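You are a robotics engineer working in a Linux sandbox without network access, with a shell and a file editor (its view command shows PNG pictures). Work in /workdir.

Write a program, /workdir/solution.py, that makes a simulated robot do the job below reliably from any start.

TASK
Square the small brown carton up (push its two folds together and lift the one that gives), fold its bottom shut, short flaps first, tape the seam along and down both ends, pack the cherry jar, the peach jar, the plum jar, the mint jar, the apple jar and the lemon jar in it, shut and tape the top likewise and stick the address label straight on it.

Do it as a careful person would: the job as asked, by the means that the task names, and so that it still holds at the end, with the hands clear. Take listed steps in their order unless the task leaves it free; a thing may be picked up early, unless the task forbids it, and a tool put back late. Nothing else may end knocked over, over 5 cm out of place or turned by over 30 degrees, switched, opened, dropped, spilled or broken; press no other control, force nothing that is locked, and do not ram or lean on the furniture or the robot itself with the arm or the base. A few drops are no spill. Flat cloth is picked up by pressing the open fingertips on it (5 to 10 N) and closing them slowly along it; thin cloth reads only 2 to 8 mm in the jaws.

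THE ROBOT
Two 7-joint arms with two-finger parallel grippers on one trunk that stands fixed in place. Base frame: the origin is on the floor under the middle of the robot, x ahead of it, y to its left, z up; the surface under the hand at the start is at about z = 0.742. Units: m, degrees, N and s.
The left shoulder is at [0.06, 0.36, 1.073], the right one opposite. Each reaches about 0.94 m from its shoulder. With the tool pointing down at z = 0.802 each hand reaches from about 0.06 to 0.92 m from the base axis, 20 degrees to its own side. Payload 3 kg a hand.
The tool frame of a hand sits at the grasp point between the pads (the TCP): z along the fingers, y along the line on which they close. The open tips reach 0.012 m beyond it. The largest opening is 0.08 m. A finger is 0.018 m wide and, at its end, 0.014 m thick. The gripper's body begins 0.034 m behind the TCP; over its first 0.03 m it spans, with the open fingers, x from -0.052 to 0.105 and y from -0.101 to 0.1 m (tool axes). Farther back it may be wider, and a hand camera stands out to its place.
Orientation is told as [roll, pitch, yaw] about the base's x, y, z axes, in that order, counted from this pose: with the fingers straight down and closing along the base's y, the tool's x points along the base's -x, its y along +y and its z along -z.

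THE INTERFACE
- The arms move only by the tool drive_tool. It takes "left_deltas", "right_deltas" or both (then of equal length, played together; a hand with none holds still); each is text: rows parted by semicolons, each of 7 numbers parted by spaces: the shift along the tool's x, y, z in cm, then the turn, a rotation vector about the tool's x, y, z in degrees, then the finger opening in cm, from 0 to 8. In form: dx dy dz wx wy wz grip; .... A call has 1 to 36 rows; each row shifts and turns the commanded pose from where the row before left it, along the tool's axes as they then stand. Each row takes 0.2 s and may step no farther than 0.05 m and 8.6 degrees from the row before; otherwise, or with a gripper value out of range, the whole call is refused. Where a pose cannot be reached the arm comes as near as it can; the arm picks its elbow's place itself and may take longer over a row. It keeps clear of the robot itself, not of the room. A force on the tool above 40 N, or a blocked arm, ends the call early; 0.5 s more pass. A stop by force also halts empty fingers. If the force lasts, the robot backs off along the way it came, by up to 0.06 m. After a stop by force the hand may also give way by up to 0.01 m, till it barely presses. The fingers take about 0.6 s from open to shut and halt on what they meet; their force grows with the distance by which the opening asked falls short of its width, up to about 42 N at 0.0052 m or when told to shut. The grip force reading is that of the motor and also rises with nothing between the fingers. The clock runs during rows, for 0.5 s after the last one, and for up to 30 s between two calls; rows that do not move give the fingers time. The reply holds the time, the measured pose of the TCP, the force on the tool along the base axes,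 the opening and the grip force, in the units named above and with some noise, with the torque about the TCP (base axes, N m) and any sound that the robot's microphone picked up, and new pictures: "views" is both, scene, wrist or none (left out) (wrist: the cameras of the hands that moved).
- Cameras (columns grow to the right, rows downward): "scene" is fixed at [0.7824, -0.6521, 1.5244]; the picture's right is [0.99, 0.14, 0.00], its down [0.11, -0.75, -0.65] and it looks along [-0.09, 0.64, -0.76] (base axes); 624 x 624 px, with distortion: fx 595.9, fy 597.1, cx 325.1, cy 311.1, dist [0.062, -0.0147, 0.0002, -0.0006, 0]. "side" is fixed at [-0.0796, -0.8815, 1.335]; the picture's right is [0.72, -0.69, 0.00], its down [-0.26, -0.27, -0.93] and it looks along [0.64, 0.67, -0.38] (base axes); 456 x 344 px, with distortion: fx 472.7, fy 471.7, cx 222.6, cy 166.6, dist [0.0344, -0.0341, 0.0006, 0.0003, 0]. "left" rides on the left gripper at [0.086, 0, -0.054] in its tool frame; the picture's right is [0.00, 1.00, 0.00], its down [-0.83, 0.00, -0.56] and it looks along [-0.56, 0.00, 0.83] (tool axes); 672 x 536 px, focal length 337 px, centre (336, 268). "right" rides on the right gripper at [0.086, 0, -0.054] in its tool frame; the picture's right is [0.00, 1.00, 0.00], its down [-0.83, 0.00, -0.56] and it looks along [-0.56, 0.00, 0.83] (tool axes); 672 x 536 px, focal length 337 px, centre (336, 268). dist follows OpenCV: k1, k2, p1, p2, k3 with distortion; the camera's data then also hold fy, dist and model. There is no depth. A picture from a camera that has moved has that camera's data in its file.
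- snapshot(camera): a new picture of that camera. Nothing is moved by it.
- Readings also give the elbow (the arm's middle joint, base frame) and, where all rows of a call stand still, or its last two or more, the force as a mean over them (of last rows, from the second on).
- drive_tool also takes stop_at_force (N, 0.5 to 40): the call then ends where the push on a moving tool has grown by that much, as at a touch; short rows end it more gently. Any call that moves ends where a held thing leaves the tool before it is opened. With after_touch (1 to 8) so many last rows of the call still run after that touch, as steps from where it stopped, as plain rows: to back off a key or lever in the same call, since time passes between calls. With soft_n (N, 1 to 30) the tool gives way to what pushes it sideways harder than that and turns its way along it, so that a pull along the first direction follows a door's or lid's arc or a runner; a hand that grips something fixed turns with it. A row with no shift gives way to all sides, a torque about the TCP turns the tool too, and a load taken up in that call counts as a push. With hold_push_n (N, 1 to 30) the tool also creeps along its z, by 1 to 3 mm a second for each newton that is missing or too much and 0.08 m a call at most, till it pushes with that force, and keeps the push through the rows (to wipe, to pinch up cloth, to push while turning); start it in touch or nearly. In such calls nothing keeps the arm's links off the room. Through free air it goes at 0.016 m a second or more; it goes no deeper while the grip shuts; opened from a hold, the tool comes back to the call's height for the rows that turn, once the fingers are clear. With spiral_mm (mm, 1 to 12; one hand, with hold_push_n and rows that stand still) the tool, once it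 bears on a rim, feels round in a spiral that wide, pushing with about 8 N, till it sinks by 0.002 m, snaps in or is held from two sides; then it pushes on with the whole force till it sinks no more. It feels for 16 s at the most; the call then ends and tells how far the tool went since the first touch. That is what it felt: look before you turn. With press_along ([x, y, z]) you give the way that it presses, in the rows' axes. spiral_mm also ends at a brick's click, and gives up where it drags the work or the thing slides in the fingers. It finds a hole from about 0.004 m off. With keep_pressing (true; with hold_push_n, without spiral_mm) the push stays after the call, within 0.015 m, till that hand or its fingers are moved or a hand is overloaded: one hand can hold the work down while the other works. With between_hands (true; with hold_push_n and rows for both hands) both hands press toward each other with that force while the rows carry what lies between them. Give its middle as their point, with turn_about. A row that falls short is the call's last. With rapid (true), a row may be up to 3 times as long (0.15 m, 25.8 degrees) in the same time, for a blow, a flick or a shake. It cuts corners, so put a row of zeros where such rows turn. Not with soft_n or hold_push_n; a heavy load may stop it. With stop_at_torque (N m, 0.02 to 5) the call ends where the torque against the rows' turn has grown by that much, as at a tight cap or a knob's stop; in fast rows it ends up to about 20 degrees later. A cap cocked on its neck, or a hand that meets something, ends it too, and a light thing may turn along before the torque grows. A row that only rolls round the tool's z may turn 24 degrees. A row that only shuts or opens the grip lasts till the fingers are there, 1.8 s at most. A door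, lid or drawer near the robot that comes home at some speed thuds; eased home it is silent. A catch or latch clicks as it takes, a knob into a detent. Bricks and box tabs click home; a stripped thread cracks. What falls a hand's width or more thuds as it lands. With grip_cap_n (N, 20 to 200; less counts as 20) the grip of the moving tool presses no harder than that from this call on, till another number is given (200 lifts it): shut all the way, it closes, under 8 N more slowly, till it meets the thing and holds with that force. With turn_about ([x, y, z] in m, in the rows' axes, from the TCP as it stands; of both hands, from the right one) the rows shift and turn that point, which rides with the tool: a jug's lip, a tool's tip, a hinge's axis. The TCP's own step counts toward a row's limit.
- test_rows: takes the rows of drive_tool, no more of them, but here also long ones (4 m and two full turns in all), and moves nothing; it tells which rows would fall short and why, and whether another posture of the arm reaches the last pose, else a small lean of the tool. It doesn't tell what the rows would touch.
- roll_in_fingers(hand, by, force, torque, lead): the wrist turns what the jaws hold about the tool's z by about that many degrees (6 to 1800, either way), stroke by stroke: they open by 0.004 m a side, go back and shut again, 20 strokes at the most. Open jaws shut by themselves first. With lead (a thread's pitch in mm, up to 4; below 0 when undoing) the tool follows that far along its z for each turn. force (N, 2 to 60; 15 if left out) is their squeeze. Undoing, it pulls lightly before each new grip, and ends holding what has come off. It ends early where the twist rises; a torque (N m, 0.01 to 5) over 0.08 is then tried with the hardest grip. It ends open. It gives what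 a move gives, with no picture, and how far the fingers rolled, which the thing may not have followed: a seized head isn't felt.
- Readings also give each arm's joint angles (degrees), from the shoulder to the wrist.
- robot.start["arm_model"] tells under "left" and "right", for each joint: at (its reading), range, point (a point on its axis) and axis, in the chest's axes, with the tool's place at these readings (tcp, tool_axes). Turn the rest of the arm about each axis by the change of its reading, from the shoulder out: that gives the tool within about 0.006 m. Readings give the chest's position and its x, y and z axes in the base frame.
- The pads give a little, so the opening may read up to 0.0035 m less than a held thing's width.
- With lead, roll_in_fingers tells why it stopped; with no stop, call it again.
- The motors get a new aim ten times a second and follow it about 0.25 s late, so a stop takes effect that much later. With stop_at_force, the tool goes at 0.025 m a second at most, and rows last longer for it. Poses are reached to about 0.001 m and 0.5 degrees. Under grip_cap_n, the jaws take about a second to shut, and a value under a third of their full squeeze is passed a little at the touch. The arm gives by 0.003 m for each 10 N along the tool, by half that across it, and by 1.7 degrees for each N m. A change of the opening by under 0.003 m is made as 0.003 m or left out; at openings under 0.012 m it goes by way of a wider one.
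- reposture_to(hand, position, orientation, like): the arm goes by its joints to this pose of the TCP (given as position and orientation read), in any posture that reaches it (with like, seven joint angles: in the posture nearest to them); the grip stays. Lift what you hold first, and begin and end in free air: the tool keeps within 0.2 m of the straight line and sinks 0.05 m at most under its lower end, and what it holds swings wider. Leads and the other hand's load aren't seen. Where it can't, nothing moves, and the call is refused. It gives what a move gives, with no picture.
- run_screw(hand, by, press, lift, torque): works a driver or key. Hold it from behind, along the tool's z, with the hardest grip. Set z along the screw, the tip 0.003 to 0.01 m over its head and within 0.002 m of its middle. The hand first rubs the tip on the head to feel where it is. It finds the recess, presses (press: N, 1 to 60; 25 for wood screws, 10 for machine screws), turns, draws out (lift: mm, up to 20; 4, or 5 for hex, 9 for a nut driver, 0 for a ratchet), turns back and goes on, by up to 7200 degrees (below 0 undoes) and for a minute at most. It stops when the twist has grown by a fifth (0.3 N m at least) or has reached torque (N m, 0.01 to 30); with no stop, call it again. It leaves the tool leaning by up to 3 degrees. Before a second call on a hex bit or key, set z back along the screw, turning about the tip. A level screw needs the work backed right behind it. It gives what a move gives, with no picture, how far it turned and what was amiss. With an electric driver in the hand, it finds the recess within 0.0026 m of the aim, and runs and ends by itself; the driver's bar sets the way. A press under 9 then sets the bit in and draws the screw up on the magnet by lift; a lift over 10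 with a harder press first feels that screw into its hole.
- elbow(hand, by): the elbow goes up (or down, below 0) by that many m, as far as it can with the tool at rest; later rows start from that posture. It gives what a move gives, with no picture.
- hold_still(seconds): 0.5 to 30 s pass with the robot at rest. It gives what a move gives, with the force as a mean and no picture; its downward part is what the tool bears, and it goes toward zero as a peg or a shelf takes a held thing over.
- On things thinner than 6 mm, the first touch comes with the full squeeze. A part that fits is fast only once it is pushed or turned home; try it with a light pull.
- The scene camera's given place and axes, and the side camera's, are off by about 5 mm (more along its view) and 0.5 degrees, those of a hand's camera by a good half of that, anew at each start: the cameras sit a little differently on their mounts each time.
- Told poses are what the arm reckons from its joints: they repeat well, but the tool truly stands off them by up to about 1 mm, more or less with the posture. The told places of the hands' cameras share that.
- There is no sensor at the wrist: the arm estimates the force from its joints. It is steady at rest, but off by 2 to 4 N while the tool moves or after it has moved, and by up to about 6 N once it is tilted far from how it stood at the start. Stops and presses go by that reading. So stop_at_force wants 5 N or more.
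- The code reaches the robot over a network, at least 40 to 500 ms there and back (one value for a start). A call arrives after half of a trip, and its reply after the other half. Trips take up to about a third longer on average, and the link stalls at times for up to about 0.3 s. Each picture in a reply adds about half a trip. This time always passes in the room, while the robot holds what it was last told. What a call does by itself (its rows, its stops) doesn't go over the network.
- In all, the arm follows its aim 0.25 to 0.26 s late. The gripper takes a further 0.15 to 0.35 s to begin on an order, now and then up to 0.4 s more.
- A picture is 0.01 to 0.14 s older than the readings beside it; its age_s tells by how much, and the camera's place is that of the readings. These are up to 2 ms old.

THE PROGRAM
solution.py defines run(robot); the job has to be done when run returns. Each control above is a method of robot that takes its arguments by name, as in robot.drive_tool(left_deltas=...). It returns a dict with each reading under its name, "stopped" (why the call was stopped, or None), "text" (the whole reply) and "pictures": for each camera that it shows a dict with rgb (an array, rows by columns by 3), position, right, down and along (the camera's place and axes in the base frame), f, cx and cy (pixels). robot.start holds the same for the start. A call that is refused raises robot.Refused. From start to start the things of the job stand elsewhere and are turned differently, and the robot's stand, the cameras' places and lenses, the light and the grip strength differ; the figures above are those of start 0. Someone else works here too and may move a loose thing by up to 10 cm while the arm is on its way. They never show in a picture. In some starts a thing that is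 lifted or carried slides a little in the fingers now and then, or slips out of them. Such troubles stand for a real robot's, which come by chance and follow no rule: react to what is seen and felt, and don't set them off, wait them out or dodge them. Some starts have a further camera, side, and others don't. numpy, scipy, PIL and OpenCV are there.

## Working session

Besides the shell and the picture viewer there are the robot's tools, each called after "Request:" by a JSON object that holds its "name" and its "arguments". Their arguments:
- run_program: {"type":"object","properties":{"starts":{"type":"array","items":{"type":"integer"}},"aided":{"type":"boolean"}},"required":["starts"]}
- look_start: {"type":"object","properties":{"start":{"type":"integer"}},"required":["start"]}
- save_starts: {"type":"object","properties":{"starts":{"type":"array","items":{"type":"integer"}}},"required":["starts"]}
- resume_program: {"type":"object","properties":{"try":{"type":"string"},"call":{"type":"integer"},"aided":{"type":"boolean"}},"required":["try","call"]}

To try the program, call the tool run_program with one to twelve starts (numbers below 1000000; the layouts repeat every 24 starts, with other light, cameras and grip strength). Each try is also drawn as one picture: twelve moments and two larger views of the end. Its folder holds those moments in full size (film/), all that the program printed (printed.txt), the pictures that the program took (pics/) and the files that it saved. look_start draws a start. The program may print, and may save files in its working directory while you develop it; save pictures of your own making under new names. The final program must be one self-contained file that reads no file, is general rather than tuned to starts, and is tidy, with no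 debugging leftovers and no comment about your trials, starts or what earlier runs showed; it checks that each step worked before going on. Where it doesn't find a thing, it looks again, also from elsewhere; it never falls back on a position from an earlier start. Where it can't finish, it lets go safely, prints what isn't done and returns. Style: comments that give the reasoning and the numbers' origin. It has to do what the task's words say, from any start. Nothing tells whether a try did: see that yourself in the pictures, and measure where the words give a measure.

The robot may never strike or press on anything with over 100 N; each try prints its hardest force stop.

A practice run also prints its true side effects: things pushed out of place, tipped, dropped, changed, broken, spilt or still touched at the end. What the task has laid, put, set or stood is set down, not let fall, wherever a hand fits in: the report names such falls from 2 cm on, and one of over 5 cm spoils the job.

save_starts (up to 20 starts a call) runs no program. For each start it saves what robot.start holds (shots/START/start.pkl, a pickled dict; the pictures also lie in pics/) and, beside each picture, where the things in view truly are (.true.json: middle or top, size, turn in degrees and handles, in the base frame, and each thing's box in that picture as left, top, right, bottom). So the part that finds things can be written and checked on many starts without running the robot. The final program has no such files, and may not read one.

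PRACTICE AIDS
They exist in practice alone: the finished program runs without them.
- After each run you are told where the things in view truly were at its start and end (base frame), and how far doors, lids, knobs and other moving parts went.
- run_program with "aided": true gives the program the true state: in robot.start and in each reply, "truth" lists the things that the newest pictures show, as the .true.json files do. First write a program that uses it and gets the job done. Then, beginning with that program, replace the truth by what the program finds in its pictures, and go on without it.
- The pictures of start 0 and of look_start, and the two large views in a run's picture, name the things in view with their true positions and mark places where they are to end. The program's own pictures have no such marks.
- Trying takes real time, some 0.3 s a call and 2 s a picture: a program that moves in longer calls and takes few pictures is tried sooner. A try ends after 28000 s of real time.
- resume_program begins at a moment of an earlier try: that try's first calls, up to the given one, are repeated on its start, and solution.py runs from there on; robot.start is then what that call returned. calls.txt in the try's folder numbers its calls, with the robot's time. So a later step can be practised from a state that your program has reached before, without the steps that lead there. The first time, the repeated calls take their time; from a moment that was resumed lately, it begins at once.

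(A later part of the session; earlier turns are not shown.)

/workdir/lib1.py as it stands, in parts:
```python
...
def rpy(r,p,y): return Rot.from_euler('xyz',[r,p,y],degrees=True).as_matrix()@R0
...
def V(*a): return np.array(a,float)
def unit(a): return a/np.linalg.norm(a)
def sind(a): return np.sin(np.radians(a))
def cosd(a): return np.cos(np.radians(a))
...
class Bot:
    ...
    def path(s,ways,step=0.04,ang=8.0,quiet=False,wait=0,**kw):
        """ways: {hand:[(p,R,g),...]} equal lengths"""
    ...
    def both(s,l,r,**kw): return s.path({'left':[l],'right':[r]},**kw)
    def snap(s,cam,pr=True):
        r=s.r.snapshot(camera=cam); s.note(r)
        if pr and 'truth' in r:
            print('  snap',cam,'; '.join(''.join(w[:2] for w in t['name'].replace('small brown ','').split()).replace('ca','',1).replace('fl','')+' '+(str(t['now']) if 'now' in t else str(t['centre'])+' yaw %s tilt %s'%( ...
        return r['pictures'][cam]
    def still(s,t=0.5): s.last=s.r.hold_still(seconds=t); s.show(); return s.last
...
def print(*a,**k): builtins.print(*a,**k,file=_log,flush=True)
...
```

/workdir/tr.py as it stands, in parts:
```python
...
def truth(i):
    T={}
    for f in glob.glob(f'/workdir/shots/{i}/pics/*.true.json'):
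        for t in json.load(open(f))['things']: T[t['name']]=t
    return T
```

```bash
cd /workdir; ls; cat lib1.py; cat solution.py; cat lg
```

```text
__pycache__
kin.py
lg
lib0.py
lib1.py
mont.py
pics
runs
shots
solution.py
start0
tr.py
v
vt.py
import numpy as np, cv2, time, pickle, json
from scipy.spatial.transform import Rotation as Rot
np.set_printoptions(precision=4,suppress=True,linewidth=200)
R0=np.diag([-1.,1.,-1.])
X,Y,Z=np.eye(3)
TZ=0.742
def rpy(r,p,y): return Rot.from_euler('xyz',[r,p,y],degrees=True).as_matrix()@R0
def rot(ax,deg): return Rot.from_rotvec(np.asarray(ax,float)/np.linalg.norm(ax)*np.radians(deg)).as_matrix()
def to_rpy(R): return Rot.from_matrix(R@R0.T).as_euler('xyz',degrees=True)
def V(*a): return np.array(a,float)
def unit(a): return a/np.linalg.norm(a)
def sind(a): return np.sin(np.radians(a))
def cosd(a): return np.cos(np.radians(a))
H2=('left','right')
class Bot:
    def __init__(s,robot):
        s.r=robot; s.last=robot.start; s.grip={h:min(8.0,robot.start[h+'_opening']*100) for h in H2}
        for h in H2:
            if robot.start[h+'_grip_force']>8: s.grip[h]=0.0
        s.T={}; s.note(robot.start); s.sync()
    def sync(s,hs=H2):
        s.cmd=getattr(s,'cmd',{})
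        for h in hs: s.cmd[h]=s.pose(h)
    def note(s,r):
        for t in r.get('truth',[]): s.T[t['name'].replace('small brown ','')]=t
    def pose(s,h): return np.array(s.last[h+'_position']),rpy(*s.last[h+'_orientation'])
    def show(s,hs=H2,tag=''):
        for h in hs: print(' ',tag,h[0],s.last[h+'_position'],s.last[h+'_orientation'],'F',s.last[h+'_wrist_force'],'T',s.last[h+'_torque'],'g',s.last[h+'_opening'],s.last[h+'_grip_force'],[round(q) for q in s.last[h+'_joint angles']],s.last['stopped'] or '',s.last.get('sound',''))
    def path(s,ways,step=0.04,ang=8.0,quiet=False,wait=0,**kw):
        """ways: {hand:[(p,R,g),...]} equal lengths"""
        hs=list(ways); cur={h:s.cmd[h] for h in hs}; seq={h:[] for h in hs}
        for i in range(len(ways[hs[0]])):
            n=1;tg={}
            for h in hs:
                p,R,g=ways[h][i]
                p=cur[h][0] if p is None else np.array(p,float); R=cur[h][1] if R is None else R
                if g is not None: s.grip[h]=g
                rv=Rot.from_matrix(cur[h][1].T@R).as_rotvec(); tg[h]=(p,R,rv)
                n=max(n,int(np.ceil(max(np.linalg.norm(p-cur[h][0])/step,np.degrees(np.linalg.norm(rv))/ang)-1e-6)))
            for h in hs:
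                p,R,rv=tg[h]
                for k in range(1,n+1): seq[h].append((cur[h][0]+(p-cur[h][0])*k/n,cur[h][1]@Rot.from_rotvec(rv*k/n).as_matrix(),s.grip[h]))
                cur[h]=(p,R)
        for h in hs: seq[h]+= [seq[h][-1]]*wait
        N=len(seq[hs[0]]); views=kw.pop('views',None); i=0
        while i<N:
            args={}
            for h in hs:
                p,R=s.cmd[h]; rows=[]
                for q,Q,g in seq[h][i:i+36]:
                    d=R.T@(q-p); w=Rot.from_matrix(R.T@Q).as_rotvec(degrees=True)
                    if np.linalg.norm(d)>0.0495: d*=0.0495/np.linalg.norm(d)
                    if np.linalg.norm(w)>8.55: w*=8.55/np.linalg.norm(w)
                    rows.append(' '.join('%.4f'%v for v in (*(d*100),*w,g))); p=p+R@d; R=R@Rot.from_rotvec(w,degrees=True).as_matrix()
                args[h+'_deltas']='; '.join(rows); s.cmd[h]=(p,R)
            i+=36
            if i>=N and views: args['views']=views
            s.last=s.r.drive_tool(**args,**kw); s.note(s.last)
            if s.last['stopped']: s.sync(); break
            if 'short' in s.last['text']: print('SHORT',[l for l in s.last['text'].split('\n') if 'short' in l]); s.sync(hs)
            if 'hold_push_n' in kw or 'soft_n' in kw: s.sync(hs)
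        if not quiet: s.show(hs)
        return s.last
    def move(s,h,p=None,R=None,g=None,**kw): return s.path({h:[(p,R,g)]},**kw)
    def both(s,l,r,**kw): return s.path({'left':[l],'right':[r]},**kw)
    def snap(s,cam,pr=True):
        r=s.r.snapshot(camera=cam); s.note(r)
        if pr and 'truth' in r:
            print('  snap',cam,'; '.join(''.join(w[:2] for w in t['name'].replace('small brown ','').split()).replace('ca','',1).replace('fl','')+' '+(str(t['now']) if 'now' in t else str(t['centre'])+' yaw %s tilt %s'%(t.get('yaw'),t.get('tilt'))) for t in r['truth'] if 'carton' in t['name'] and 'inside' not in t['name']))
        return r['pictures'][cam]
    def still(s,t=0.5): s.last=s.r.hold_still(seconds=t); s.show(); return s.last
import builtins
_log=open('log.txt','w')
def print(*a,**k): builtins.print(*a,**k,file=_log,flush=True)
def move_jar(b,h,name,to,yaw=0,yaw2=None):
    c=V(*b.T[name+' jar']['centre']); R=rpy(0,0,yaw); R2=rpy(0,0,yaw if yaw2 is None else yaw2)
    b.move(h,[c[0],c[1],0.86],R,g=7,quiet=True)
    b.move(h,[c[0],c[1],0.785],R,step=0.025,quiet=True)
    b.move(h,g=0,quiet=True,grip_cap_n=25); b.show([h])
    b.path({h:[([c[0],c[1],0.86],R,0),([to[0],to[1],0.86],R2,0)]},quiet=True)
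    b.move(h,[to[0],to[1],0.7855],step=0.02,quiet=True,wait=1)
    b.move(h,g=7,quiet=True)
    b.move(h,[to[0],to[1],0.88],quiet=True)
import sys; sys.path.insert(0,'/workdir')
from lib1 import *
def run(robot):
    b=Bot(robot)
    b.both((None,None,8),(None,None,8),quiet=True)
    b.both((b.cmd['left'][0]+V(0,0.03,0.09),None,8),(b.cmd['right'][0]+V(0,-0.03,0.09),None,8),quiet=True); b.snap('scene')
    T=b.T
    cl=V(*T['carton left wall']['centre']); cr=V(*T['carton right wall']['centre']); print(cl,cr); print(T['carton']); print(T['carton left bottom flap'])
    cl[2]=cr[2]=0.905
    yaw=T['carton']['yaw']+90; ph=T['carton left wall']['now']
    def pose(c,s,ang,g,up=0.058):
        R=rpy(0,0,ph-90+yaw); n=R[:,1]; t=np.cross(n,Z)
        Q=rot(t,s*ang)
        return (c+Q@Z*up,Q@R,g)
    b.path({'left':[pose(cl,1,-12,6,0.13),pose(cl,1,-12,6),pose(cl,1,-12,0),pose(cl,1,-25,0)]},step=0.025,grip_cap_n=40)
    b.snap('scene')
    Rc=rot(Z,ph-90+yaw); a=Rc@Y; e=Rc@X
    RR=Rc@rot(X,15)@rpy(0,20,0); tip=V(0,0.014,0.012)
    def at(al,s=0.05):
        p=cr-a*0.003+a*s*sind(al)+Z*(s*cosd(al)+0.003*sind(al))-e*0.012
        return (p-RR@V(0,np.interp(al,[30,100],[0.014,-0.014]),0.012),RR,0)
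    b.path({'right':[(at(-40)[0]+Z*0.08,RR,0),at(-40)]})
    b.still(1)
    for top in (60,90,110):
        b.path({'right':[at(x) for x in np.arange(-20,top+1,10)]},wait=2); b.snap('right')
        b.path({'right':[at(top-5)]},wait=2)
        b.path({'right':[at(x) for x in np.arange(top-10,-21,-10)]},wait=2); b.snap('right')
#!/bin/bash
# show log of newest run
d=$(ls -d /workdir/runs/* | tail -1); echo $d; cut -c1-${W:-190} $d/log.txt | ${@:-cat}
```

```bash
cd /workdir; cat kin.py; cat vt.py; cat mont.py; cat tr.py; ls runs* 2>/dev/null | head -40
```

```text
import numpy as np, pickle
from scipy.spatial.transform import Rotation as Rot
from scipy.optimize import least_squares
R0=np.diag([-1.,1.,-1.]); X,Y,Z=np.eye(3)
def rpy(r,p,y): return Rot.from_euler('xyz',[r,p,y],degrees=True).as_matrix()@R0
def rot(ax,deg):
    ax=np.asarray(ax,float); ax=ax/np.linalg.norm(ax); a=np.radians(deg)
    K=np.array([[0,-ax[2],ax[1]],[ax[2],0,-ax[0]],[-ax[1],ax[0],0]]); return np.eye(3)+np.sin(a)*K+(1-np.cos(a))*K@K
S=pickle.load(open('/workdir/shots/0/start.pkl','rb'))
class Arm:
    def __init__(s,h,start=S):
        m=start['arm_model'][h]; c=np.array(start['chest position'])
        s.at=np.array(m['at']); s.lim=np.array(m['range']); s.pt=np.array(m['point'])+c; s.ax=np.array(m['axis']); s.tcp=np.array(m['tcp'])+c; s.R=np.array(m['tool_axes']).T
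        u,_,vt=np.linalg.svd(s.R); s.R=u@vt; s.h=h
    def fk(s,q,full=False):
        R=np.eye(3); t=np.zeros(3); P=[];A=[]
        for i in range(7):
            P.append(R@s.pt[i]+t); A.append(R@s.ax[i])
            Q=rot(s.ax[i],q[i]-s.at[i]); t=t+R@(s.pt[i]-Q@s.pt[i]); R=R@Q
        if full: return R@s.tcp+t,R@s.R,np.array(P),np.array(A)
        return R@s.tcp+t,R@s.R
    def ik(s,p,R,q0,it=60,pull=None,margin=3):
        q=np.array(q0,float)
        for k in range(it):
            p1,R1,P,A=s.fk(q,True)
            e=np.r_[p-p1,0.3*Rot.from_matrix(R@R1.T).as_rotvec()]
            if np.linalg.norm(e)<2e-4 and (pull is None or k>20): return q,True
            J=np.vstack([np.cross(A,p1-P).T,0.3*A.T])
            lo=q<=s.lim[:,0]+margin+1e-6; hi=q>=s.lim[:,1]-margin-1e-6
            for _ in range(2):
                Jp=J.T@np.linalg.inv(J@J.T+1e-4*np.eye(6)); d=Jp@e
                if pull is not None and k<=20: d+=0.3*(np.eye(7)-Jp@J)@np.radians(pull-q)
                bad=(lo&(d<0))|(hi&(d>0))
                if not bad.any(): break
                J=J.copy(); J[:,bad]=0
            d*=min(1,0.4/np.abs(d).max()); q=np.clip(q+np.degrees(d),s.lim[:,0]+margin,s.lim[:,1]-margin)
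        return q,False
    def all(s,p,R,n=40,seed=0):
        rng=np.random.default_rng(seed); out=[]
        for _ in range(n):
            q0=rng.uniform(s.lim[:,0],s.lim[:,1]); q0[1]=abs(q0[1])*0.8; q0[0]*=0.5
            q,ok=s.ik(np.array(p,float),R,q0)
            if ok: out.append((q,s.fk(q,True)[2]))
        return out
    def report(s,p,R,n=60,k=8):
        o=[(q,P) for q,P in s.all(p,R,n) if abs(q[0])<125]
        o.sort(key=lambda a:a[1][3][1])
        for q,P in o[::max(1,len(o)//k)]: print('   ',np.round(q).astype(int),'elbow',np.round(P[3],2),'wrist',np.round(P[4],2))
        if not o: print('    none')
def frame(z,x):
    z=np.array(z,float);z/=np.linalg.norm(z);x=np.array(x,float);x=x-z*(x@z);x/=np.linalg.norm(x);return np.stack([x,np.cross(z,x),z],1)
def follow(A,q,poses,n=20,pr=True):
    q=np.array(q,float); p0,Ra=A.fk(q); out=[]
    for p,R in poses:
        rv=Rot.from_matrix(R@Ra.T).as_rotvec(); good=True; ey=[]; mg=99; jump=0
        for t in np.linspace(0,1,n+1)[1:]:
            q1,ok=A.ik(p0+(np.array(p)-p0)*t,Rot.from_rotvec(rv*t).as_matrix()@Ra,q); good&=ok; jump=max(jump,np.abs(q1-q).max()); q=q1
            P=A.fk(q,True)[2]; ey.append(abs(P[2:4,1]).max()); mg=min(mg,np.minimum(q-A.lim[:,0],A.lim[:,1]-q).min()); out.append(q)
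        p0,Ra=np.array(p),R
        if pr: print('  ',np.round(q).astype(int),'ok' if good else 'FAIL','elbow',np.round(P[3],2),'max|y| %.2f margin %d jump %d'%(max(ey),mg,jump))
    return out
import numpy as np, cv2, json, pickle, glob
def load(path):
    path=path.replace('.png','').replace('.json','')
    c=json.load(open(path+'.json'))
    c={k:(np.array(v,float) if isinstance(v,list) else v) for k,v in c.items()}
    c['rgb']=cv2.imread(path+'.png')[:,:,::-1].copy()
    return c
def proj(c,P):
    P=np.asarray(P,float); d=P-c['position']
    z=d@c['along']; x=d@c['right']/z; y=d@c['down']/z
    if 'dist' in c:
        k1,k2,p1,p2,k3=c['dist']; r2=x*x+y*y; s=1+k1*r2+k2*r2*r2+k3*r2**3
        x,y=x*s+2*p1*x*y+p2*(r2+2*x*x), y*s+p1*(r2+2*y*y)+2*p2*x*y
    uv=np.stack([c['cx']+c['f']*x,c['cy']+c.get('fy',c['f'])*y],-1)
    uv[z<0.01]=-1e4
    return uv
def ray(c,uv):
    uv=np.asarray(uv,float)
    x=(uv[...,0]-c['cx'])/c['f']; y=(uv[...,1]-c['cy'])/c.get('fy',c['f'])
    if 'dist' in c:
        k1,k2,p1,p2,k3=c['dist']; x0,y0=x,y
        for _ in range(6):
            r2=x*x+y*y; s=1+k1*r2+k2*r2*r2+k3*r2**3
            x=(x0-2*p1*x*y-p2*(r2+2*x*x))/s; y=(y0-p1*(r2+2*y*y)-2*p2*x*y)/s
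    return x[...,None]*c['right']+y[...,None]*c['down']+c['along']
def onz(c,uv,z):
    d=ray(c,uv); t=(z-c['position'][2])/d[...,2]
    return c['position']+t[...,None]*d
def tri(obs):
    A=np.zeros((3,3));b=np.zeros(3)
    for c,uv in obs:
        d=ray(c,uv);d/=np.linalg.norm(d);M=np.eye(3)-np.outer(d,d);A+=M;b+=M@c['position']
    return np.linalg.solve(A,b)
def ortho(c,z,x0,x1,y0,y1,res=0.001,grid=0.1):
    xs=np.arange(x1,x0,-res); ys=np.arange(y1,y0,-res)
    P=np.stack([*np.meshgrid(xs,ys,indexing='ij'),np.full((len(xs),len(ys)),z)],-1)
    uv=proj(c,P).astype(np.float32)
    m=cv2.remap(c['rgb'][:,:,::-1].copy(),uv[...,0],uv[...,1],cv2.INTER_LINEAR)
    if grid:
        for x in np.arange(np.ceil(x0/grid)*grid,x1,grid):
            r=int(round((x1-x)/res)); m[r:r+1,::3]=(255,255,0); cv2.putText(m,'%.2f'%x,(0,r),0,0.4,(0,255,255),1)
        for y in np.arange(np.ceil(y0/grid)*grid,y1,grid):
            r=int(round((y1-y)/res)); m[::3,r:r+1]=(255,255,0); cv2.putText(m,'%.2f'%y,(r,12),0,0.4,(0,255,255),1)
    return m
import sys,cv2,numpy as np,os
def mont(files,out,cols=3,scale=1.0,rot=False):
    ims=[]
    for f in files:
        m=cv2.imread(f) if isinstance(f,str) else f
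        if rot: m=cv2.rotate(m,cv2.ROTATE_180)
        if scale!=1: m=cv2.resize(m,None,fx=scale,fy=scale,interpolation=cv2.INTER_AREA if scale<1 else cv2.INTER_CUBIC)
        m=m.copy()
        if isinstance(f,str): cv2.putText(m,os.path.basename(f)[:-4],(4,16),0,0.55,(0,255,255),2)
        ims.append(m)
    H=max(m.shape[0] for m in ims);W=max(m.shape[1] for m in ims)
    ims=[cv2.copyMakeBorder(m,0,H-m.shape[0],0,W-m.shape[1],0) for m in ims]
    while len(ims)%cols: ims.append(np.zeros_like(ims[0]))
    cv2.imwrite(out,np.vstack([np.hstack(ims[i:i+cols]) for i in range(0,len(ims),cols)]))
if __name__=='__main__':
    import argparse
    a=argparse.ArgumentParser();a.add_argument('files',nargs='+');a.add_argument('-o',default='/workdir/v/m.png');a.add_argument('-c',type=int,default=3);a.add_argument('-s',type=float,default=1);a.add_argument('-r',action='store_true')
    a=a.parse_args();mont(a.files,a.o,a.c,a.s,a.r)
import json,glob,pickle
def truth(i):
    T={}
    for f in glob.glob(f'/workdir/shots/{i}/pics/*.true.json'):
        for t in json.load(open(f))['things']: T[t['name']]=t
    return T
003_start0
004_start2
005_start2
006_start2
007_start2
008_start2
009_start0
010_start0
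011_start0
012_start0
013_start0
014_start0
015_start0
016_start0
017_start0
018_start0
019_start0
020_start0
021_start0
022_start0
023_start0
```

View /workdir/start0/pics/000_scene.png

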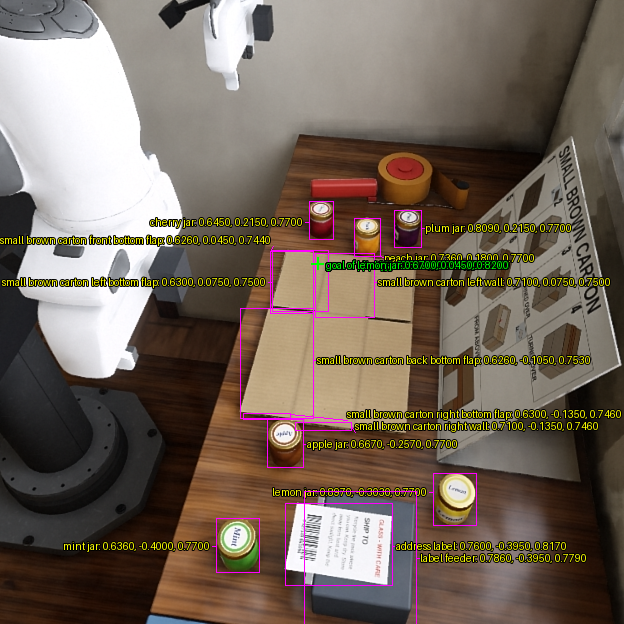

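```bash
cd /workdir; python3 -c "
from tr import *
T=truth(0)
for k,v in T.items(): print(k,{a:b for a,b in v.items() if a not in ('name','box')})
"; cat runs/023_start0/calls.txt | tail -30 | cut -c1-150; ls runs/023_start0 runs/023_start0/pics
```

```text
small brown carton {'centre': [0.71, 0.045, 0.744], 'size': [0.21, 0.091, 0.004], 'yaw': -90.0, 'tilt': 0, 'foot_top_z': [0.742, 0.745]}
cherry jar {'centre': [0.645, 0.215, 0.77], 'size': [0.046, 0.046, 0.056], 'yaw': -105.0, 'tilt': 0, 'foot_top_z': [0.742, 0.798]}
small brown carton inside {'top': [0.67, 0.045, 0.82], 'size': [0.198, 0.138], 'yaw': -90.0}
peach jar {'centre': [0.736, 0.18, 0.77], 'size': [0.046, 0.046, 0.056], 'yaw': -87.0, 'tilt': 0, 'foot_top_z': [0.742, 0.798]}
plum jar {'centre': [0.809, 0.215, 0.77], 'size': [0.046, 0.046, 0.056], 'yaw': -91.0, 'tilt': 0, 'foot_top_z': [0.742, 0.798]}
mint jar {'centre': [0.636, -0.4, 0.77], 'size': [0.046, 0.046, 0.056], 'yaw': -87.0, 'tilt': 0, 'foot_top_z': [0.742, 0.798]}
apple jar {'centre': [0.667, -0.257, 0.77], 'size': [0.046, 0.046, 0.056], 'yaw': -166.0, 'tilt': 0, 'foot_top_z': [0.742, 0.798]}
lemon jar {'centre': [0.897, -0.303, 0.77], 'size': [0.046, 0.046, 0.056], 'yaw': -11.0, 'tilt': 0, 'foot_top_z': [0.742, 0.798]}
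address label {'centre': [0.76, -0.395, 0.817], 'size': [0.076, 0.114, 0.0], 'yaw': -90.0, 'tilt': 0, 'foot_top_z': [0.816, 0.818]}
small brown carton left bottom flap {'centre': [0.63, 0.075, 0.75], 'handles': [[0.6, 0.051, 0.751]], 'moves': 'turns', 'axis': [0.0, -1.0, 0.03], 'pivot': [0.668, 0.075, 0.75], 'now': 0.0, 'shut_open': [90.0, 0.0]}
small brown carton front bottom flap {'centre': [0.626, 0.045, 0.744], 'handles': [[0.596, 0.079, 0.744]], 'moves': 'turns', 'axis': [0.0, 1.0, 0.0], 'pivot': [0.664, 0.045, 0.744], 'now': 0.0, 'shut_open': [90.0, 0.0]}
small brown carton right bottom flap {'centre': [0.63, -0.135, 0.746], 'handles': [[0.6, -0.111, 0.746]], 'moves': 'turns', 'axis': [0.0, 1.0, -0.03], 'pivot': [0.668, -0.135, 0.746], 'now': -0.0, 'shut_open': [90.0, 0.0]}
small brown carton back bottom flap {'centre': [0.626, -0.105, 0.753], 'handles': [[0.596, -0.139, 0.753]], 'moves': 'turns', 'axis': [0.0, -1.0, 0.0], 'pivot': [0.664, -0.105, 0.753], 'now': 0.0, 'shut_open': [90.0, 0.0]}
small brown carton left wall {'centre': [0.71, 0.075, 0.75], 'moves': 'turns', 'axis': [-1.0, 0.0, 0.0], 'pivot': [0.71, 0.0, 0.751], 'now': 2.0, 'shut_open': [90.0, 0.0]}
label feeder {'centre': [0.786, -0.395, 0.779], 'size': [0.12, 0.118, 0.075], 'yaw': -90.0, 'tilt': 0, 'foot_top_z': [0.742, 0.817]}
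small brown carton right wall {'centre': [0.71, -0.135, 0.746], 'moves': 'turns', 'axis': [-1.0, 0.0, 0.0], 'pivot': [0.71, -0.06, 0.745], 'now': 2.0, 'shut_open': [90.0, 0.0]}
94 208.6 s drive_tool
95 208.7 s snapshot
96 213.3 s drive_tool
97 213.4 s snapshot
98 216.1 s hold_still
99 219.7 s drive_tool
100 221.5 s drive_tool
101 221.8 s snapshot
102 223.5 s drive_tool
103 224.7 s drive_tool
104 224.8 s snapshot
105 228.3 s drive_tool
106 228.4 s snapshot
107 230.3 s drive_tool
108 231.9 s hold_still
109 234.8 s drive_tool
110 234.9 s snapshot
111 236.2 s drive_tool
112 238.8 s drive_tool
113 238.9 s snapshot
114 242.9 s drive_tool
115 243.0 s snapshot
116 244.3 s drive_tool
117 247.5 s drive_tool
118 247.6 s snapshot
119 251.5 s drive_tool
120 251.6 s snapshot
121 252.9 s drive_tool
122 256.5 s drive_tool
123 256.6 s snapshot
runs/023_start0:
calls.txt
film
film.png
log.txt
pics
printed.txt
solution.py

runs/023_start0/pics:
136_scene.json
136_scene.png
139_scene.json
139_scene.png
141_scene.json
141_scene.png
145_right.json
145_right.png
148_right.json
148_right.png
151_right.json
151_right.png
154_right.json
154_right.png
156_right.json
156_right.png
160_right.json
160_right.png
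```

```bash
cd /workdir; ls v | head -80; ls runs/003_start0/pics runs/009_start0/pics | grep png | tr '\n' ' '; cat runs/003_start0/solution.py | head -40
```

```text
a.png
b.png
m.png
m0.png
m1.png
000_left.png 000_right.png 000_scene.png 000_side.png 001_left.png 002_left.png 003_left.png 005_left.png 007_left.png 009_left.png 010_left.png 011_left.png 013_left.png 014_right.png 016_right.png 017_right.png 019_scene.png 000_left.png 000_right.png 000_scene.png 000_side.png 050_left.png 051_left.png 052_scene.png import numpy as np, cv2, time, pickle, json
from scipy.spatial.transform import Rotation as Rot
R0=np.diag([-1.,1.,-1.])
def rpy(r,p,y): return Rot.from_euler('xyz',[r,p,y],degrees=True).as_matrix()@R0
def to_rpy(R): return Rot.from_matrix(R@R0.T).as_euler('xyz',degrees=True)
class Bot:
    def __init__(s,robot):
        s.r=robot; s.last=robot.start; s.grip={h:min(8.0,robot.start[h+'_opening']*100) for h in('left','right')}
    def pose(s,h): return np.array(s.last[h+'_position']),rpy(*s.last[h+'_orientation'])
    def rows(s,p0,R0_,p1,R1,g,step=0.04,ang=8.0,n=None):
        rv=Rot.from_matrix(R0_.T@R1).as_rotvec()
        n=n or max(1,int(np.ceil(max(np.linalg.norm(p1-p0)/step,np.degrees(np.linalg.norm(rv))/ang))))
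        out=[];R=R0_
        for i in range(n):
            d=R.T@(p1-p0)/n
            out.append([*(d*100),*np.degrees(rv/n),g]); R=R@Rot.from_rotvec(rv/n).as_matrix()
        return out
    def move(s,h,p=None,R=None,g=None,step=0.04,**kw):
        p0,Ra=s.pose(h)
        if g is not None: s.grip[h]=g
        rows=s.rows(p0,Ra,p0 if p is None else np.array(p,float),Ra if R is None else R,s.grip[h],step)
        for i in range(0,len(rows),36):
            s.last=s.r.drive_tool(**{h+'_deltas':'; '.join(' '.join('%.4f'%v for v in r) for r in rows[i:i+36])},**kw)
            if s.last['stopped']: break
        print(h,s.last[h+'_position'],s.last[h+'_orientation'],s.last[h+'_wrist_force'],s.last[h+'_joint angles'],s.last['stopped'])
        return s.last
def run(robot):
    b=Bot(robot)
    print([m for m in dir(robot) if not m.startswith('_')])
    r=b.move('left',[0.72,0.0,1.0],rpy(0,-25,0),views='wrist')
    print(r['text']); print(r.keys())
    b.move('left',[0.80,0.07,0.95],rpy(0,-25,0),views='wrist')
    b.move('left',[0.80,-0.08,0.95],rpy(0,-25,0),views='wrist')
    b.move('left',[0.80,-0.0,0.86],rpy(0,-20,0),views='wrist')
    b.move('left',[0.70,0.1,1.0],rpy(0,0,0))
    b.move('left',[0.70,0.35,0.93],rpy(0,20,0),views='wrist')
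    b.move('left',[0.80,0.35,0.88],rpy(0,20,0),views='wrist')
    b.move('left',[0.80,0.25,0.88],rpy(0,0,90),views='wrist')
    b.move('left',[0.86,0.33,0.86],rpy(0,0,90),views='wrist')
    b.move('left',[0.60,0.35,0.85],rpy(0,-20,0),views='wrist')
```

```bash
cd /workdir; python3 mont.py runs/003_start0/pics/00[79]_left.png runs/003_start0/pics/01[01]_left.png -c 2 -r
```

```text
(no output)
```

View /workdir/v/m.png

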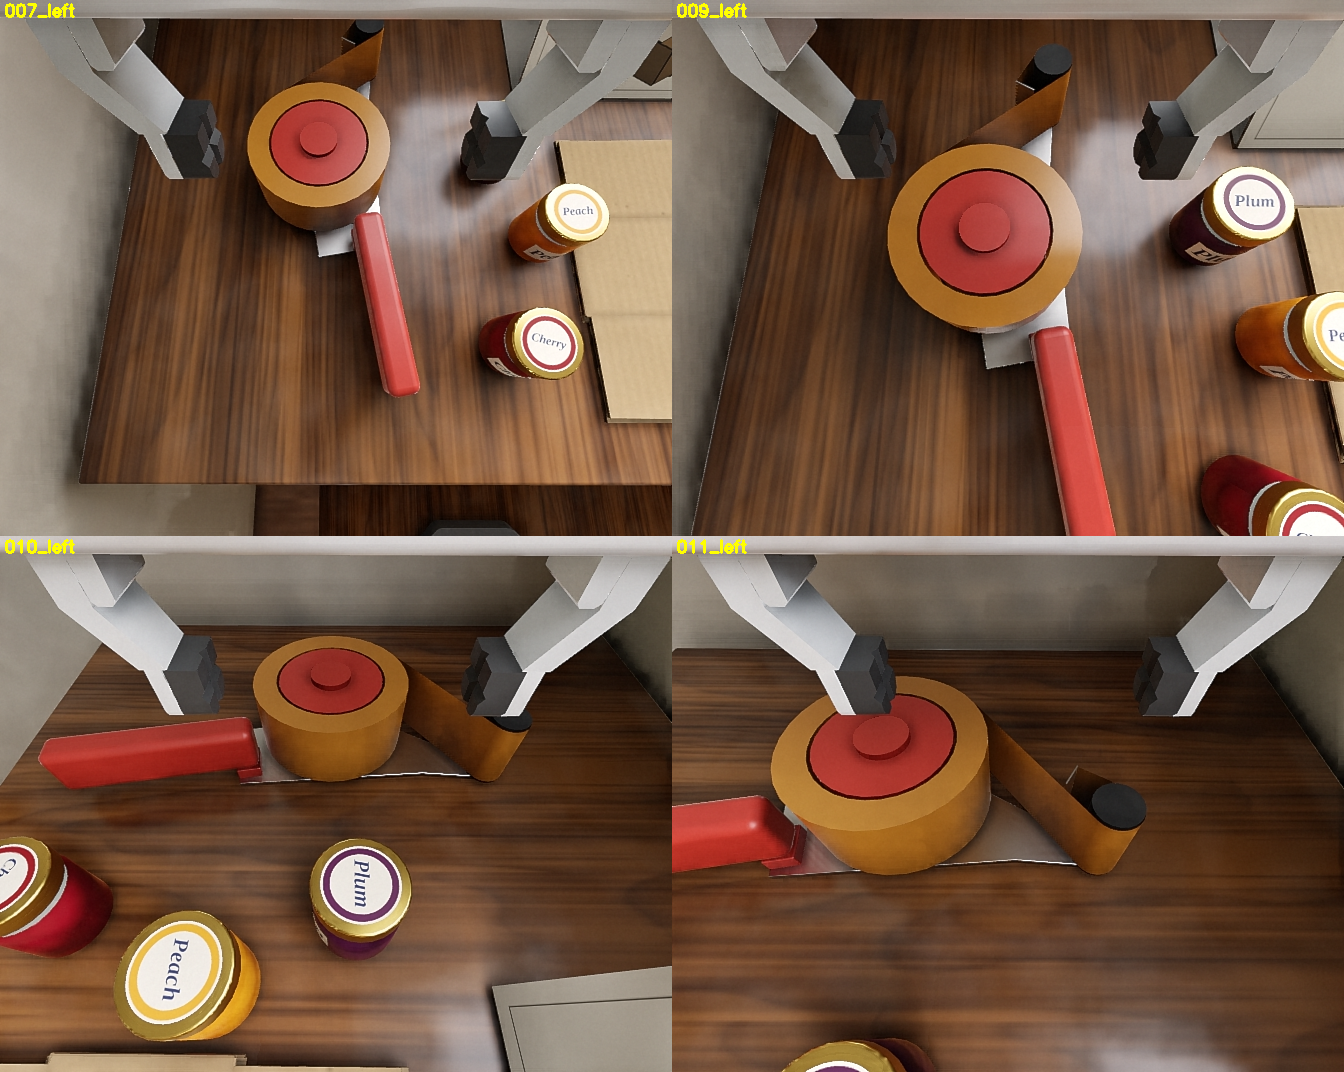

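```bash
cd /workdir
cat > solution.py <<'E'
import sys; sys.path.insert(0,'/workdir')
from lib1 import *
def run(robot):
    b=Bot(robot)
    b.snap('scene'); T=b.T
    cl=V(*T['carton left wall']['centre']); cr=V(*T['carton right wall']['centre']); print(cl,cr)
    cl[2]=cr[2]=0.905
    a=unit(cl-cr); yaw=np.degrees(np.arctan2(-a[0],a[1]))
    def at(sg,al,s=0.058,up=0):
        c=cl if sg>0 else cr; o=a*sg
        R=rpy(0,0,yaw-90*sg)
        p=c+o*s*sind(al)+Z*(s*cosd(al)+up)+0.0015*(Z*sind(al)-o*cosd(al))
        tip=V(np.interp(al,[85,95],[0.009,-0.009]),0,0.012)
        return (p-R@tip,R,0)
    def go(als,**k): b.path({'left':[at(1,x) for x in als],'right':[at(-1,x) for x in als]},**k)
    b.both(at(1,-10,up=0.07),at(-1,-10,up=0.07))
    go([-10]); 
    for top,hold in ((90,0),(90,10),(120,0),(135,0),(150,0)):
        go(list(np.arange(0,top+1,7.5)),wait=2); 
        if hold: b.still(hold)
        b.snap('scene')
        go(list(np.arange(top,-1,-7.5)),wait=2,quiet=True); b.snap('scene')
E
```

```text
(no output)
```

Request:
{"name": "resume_program", "arguments": {"try": "023_start0", "call": 104, "aided": true}}

```text
start 0: the program ran to its end; ended at 285 s after 24 calls; force stops 0; side effects: none; picture: runs/024_start0/film.png
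truly, at the start (base frame, m): small brown carton middle [0.71, 0.045, 0.744], turned -90.0 degrees; cherry jar middle [0.645, 0.215, 0.77], turned -105.0 degrees; small brown carton inside top [0.67, 0.045, 0.82], turned -90.0 degrees; peach jar middle [0.736, 0.18, 0.77], turned -87.0 degrees; plum jar middle [0.809, 0.215, 0.77], turned -91.0 degrees; mint jar middle [0.636, -0.4, 0.77], turned -87.0 degrees; apple jar middle [0.667, -0.257, 0.77], turned -166.0 degrees; lemon jar middle [0.897, -0.303, 0.77], turned -11.0 degrees; address label middle [0.76, -0.395, 0.817], turned -90.0 degrees; small brown carton left bottom flap middle [0.63, 0.075, 0.75], turned to 0.0 degrees (shut 90.0, open 0.0); small brown carton front bottom flap middle [0.626, 0.045, 0.744], turned to 0.0 degrees (shut 90.0, open 0.0); small brown carton right bottom flap middle [0.63, -0.135, 0.746], turned to -0.0 degrees (shut 90.0, open 0.0); small brown carton back bottom flap middle [0.626, -0.105, 0.753], turned to 0.0 degrees (shut 90.0, open 0.0); small brown carton left wall middle [0.71, 0.075, 0.75], turned to 2.0 degrees (shut 90.0, open 0.0); label feeder middle [0.786, -0.395, 0.779], turned -90.0 degrees; small brown carton right wall middle [0.71, -0.135, 0.746], turned to 2.0 degrees (shut 90.0, open 0.0)
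truly, at the end (base frame, m): small brown carton middle [0.558, -0.026, 0.863], turned -92.0 degrees; cherry jar middle [0.584, 0.4, 0.77], turned -105.0 degrees; small brown carton inside top [0.635, -0.029, 0.903], turned -92.0 degrees; peach jar middle [0.661, 0.41, 0.77], turned -117.0 degrees; plum jar middle [0.585, 0.252, 0.77], turned -91.0 degrees; mint jar middle [0.681, -0.55, 0.77], turned -87.0 degrees; apple jar middle [0.6, -0.55, 0.77], turned -166.0 degrees; lemon jar middle [0.897, -0.303, 0.77], turned -11.0 degrees; address label middle [0.76, -0.395, 0.817], turned -90.0 degrees; small brown carton left bottom flap middle [0.642, 0.111, 0.91], turned to -82.3 degrees (shut 90.0, open 0.0); small brown carton right bottom flap middle [0.627, -0.178, 0.91], turned to -83.0 degrees (shut 90.0, open 0.0); small brown carton right wall middle [0.631, -0.14, 0.863], turned to 86.5 degrees (shut 90.0, open 0.0); small brown carton left wall middle [0.639, 0.074, 0.863], turned to 86.5 degrees (shut 90.0, open 0.0); small brown carton front bottom flap middle [0.558, -0.026, 0.947], turned to 0.1 degrees (shut 90.0, open 0.0); small brown carton back bottom flap middle [0.711, -0.04, 0.947], turned to -0.0 degrees (shut 90.0, open 0.0); small brown carton back wall middle [0.711, -0.04, 0.863], turned to 93.5 degrees (shut 90.0, open 0.0)
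truly, parts that move: small brown carton left bottom flap turns from 90 (shut) to 0 (open) degrees: 0 at the start, -150.6 to 0 on the way, -82.3 at the end; small brown carton front bottom flap turns from 90 (shut) to 0 (open) degrees: 0 at the start, 0 to 0.1 on the way, 0.1 at the end; small brown carton right bottom flap turns from 90 (shut) to 0 (open) degrees: -0 at the start, -151.8 to -0 on the way, -83 at the end; small brown carton back bottom flap turns from 90 (shut) to 0 (open) degrees: 0 at the start, 0 to 0 on the way, -0 at the end; small brown carton left wall turns from 90 (shut) to 0 (open) degrees: 2 at the start, 2 to 87.7 on the way, 86.5 at the end; small brown carton right wall turns from 90 (shut) to 0 (open) degrees: 2 at the start, 2 to 87.7 on the way, 86.5 at the end; small brown carton right top flap turns from 90 (shut) to 0 (open) degrees: 0 at the start, 0 to 0 on the way, 0 at the end; small brown carton back wall turns from 90 (shut) to 0 (open) degrees: 93.8 at the start, 92.4 to 93.8 on the way, 93.5 at the end
```

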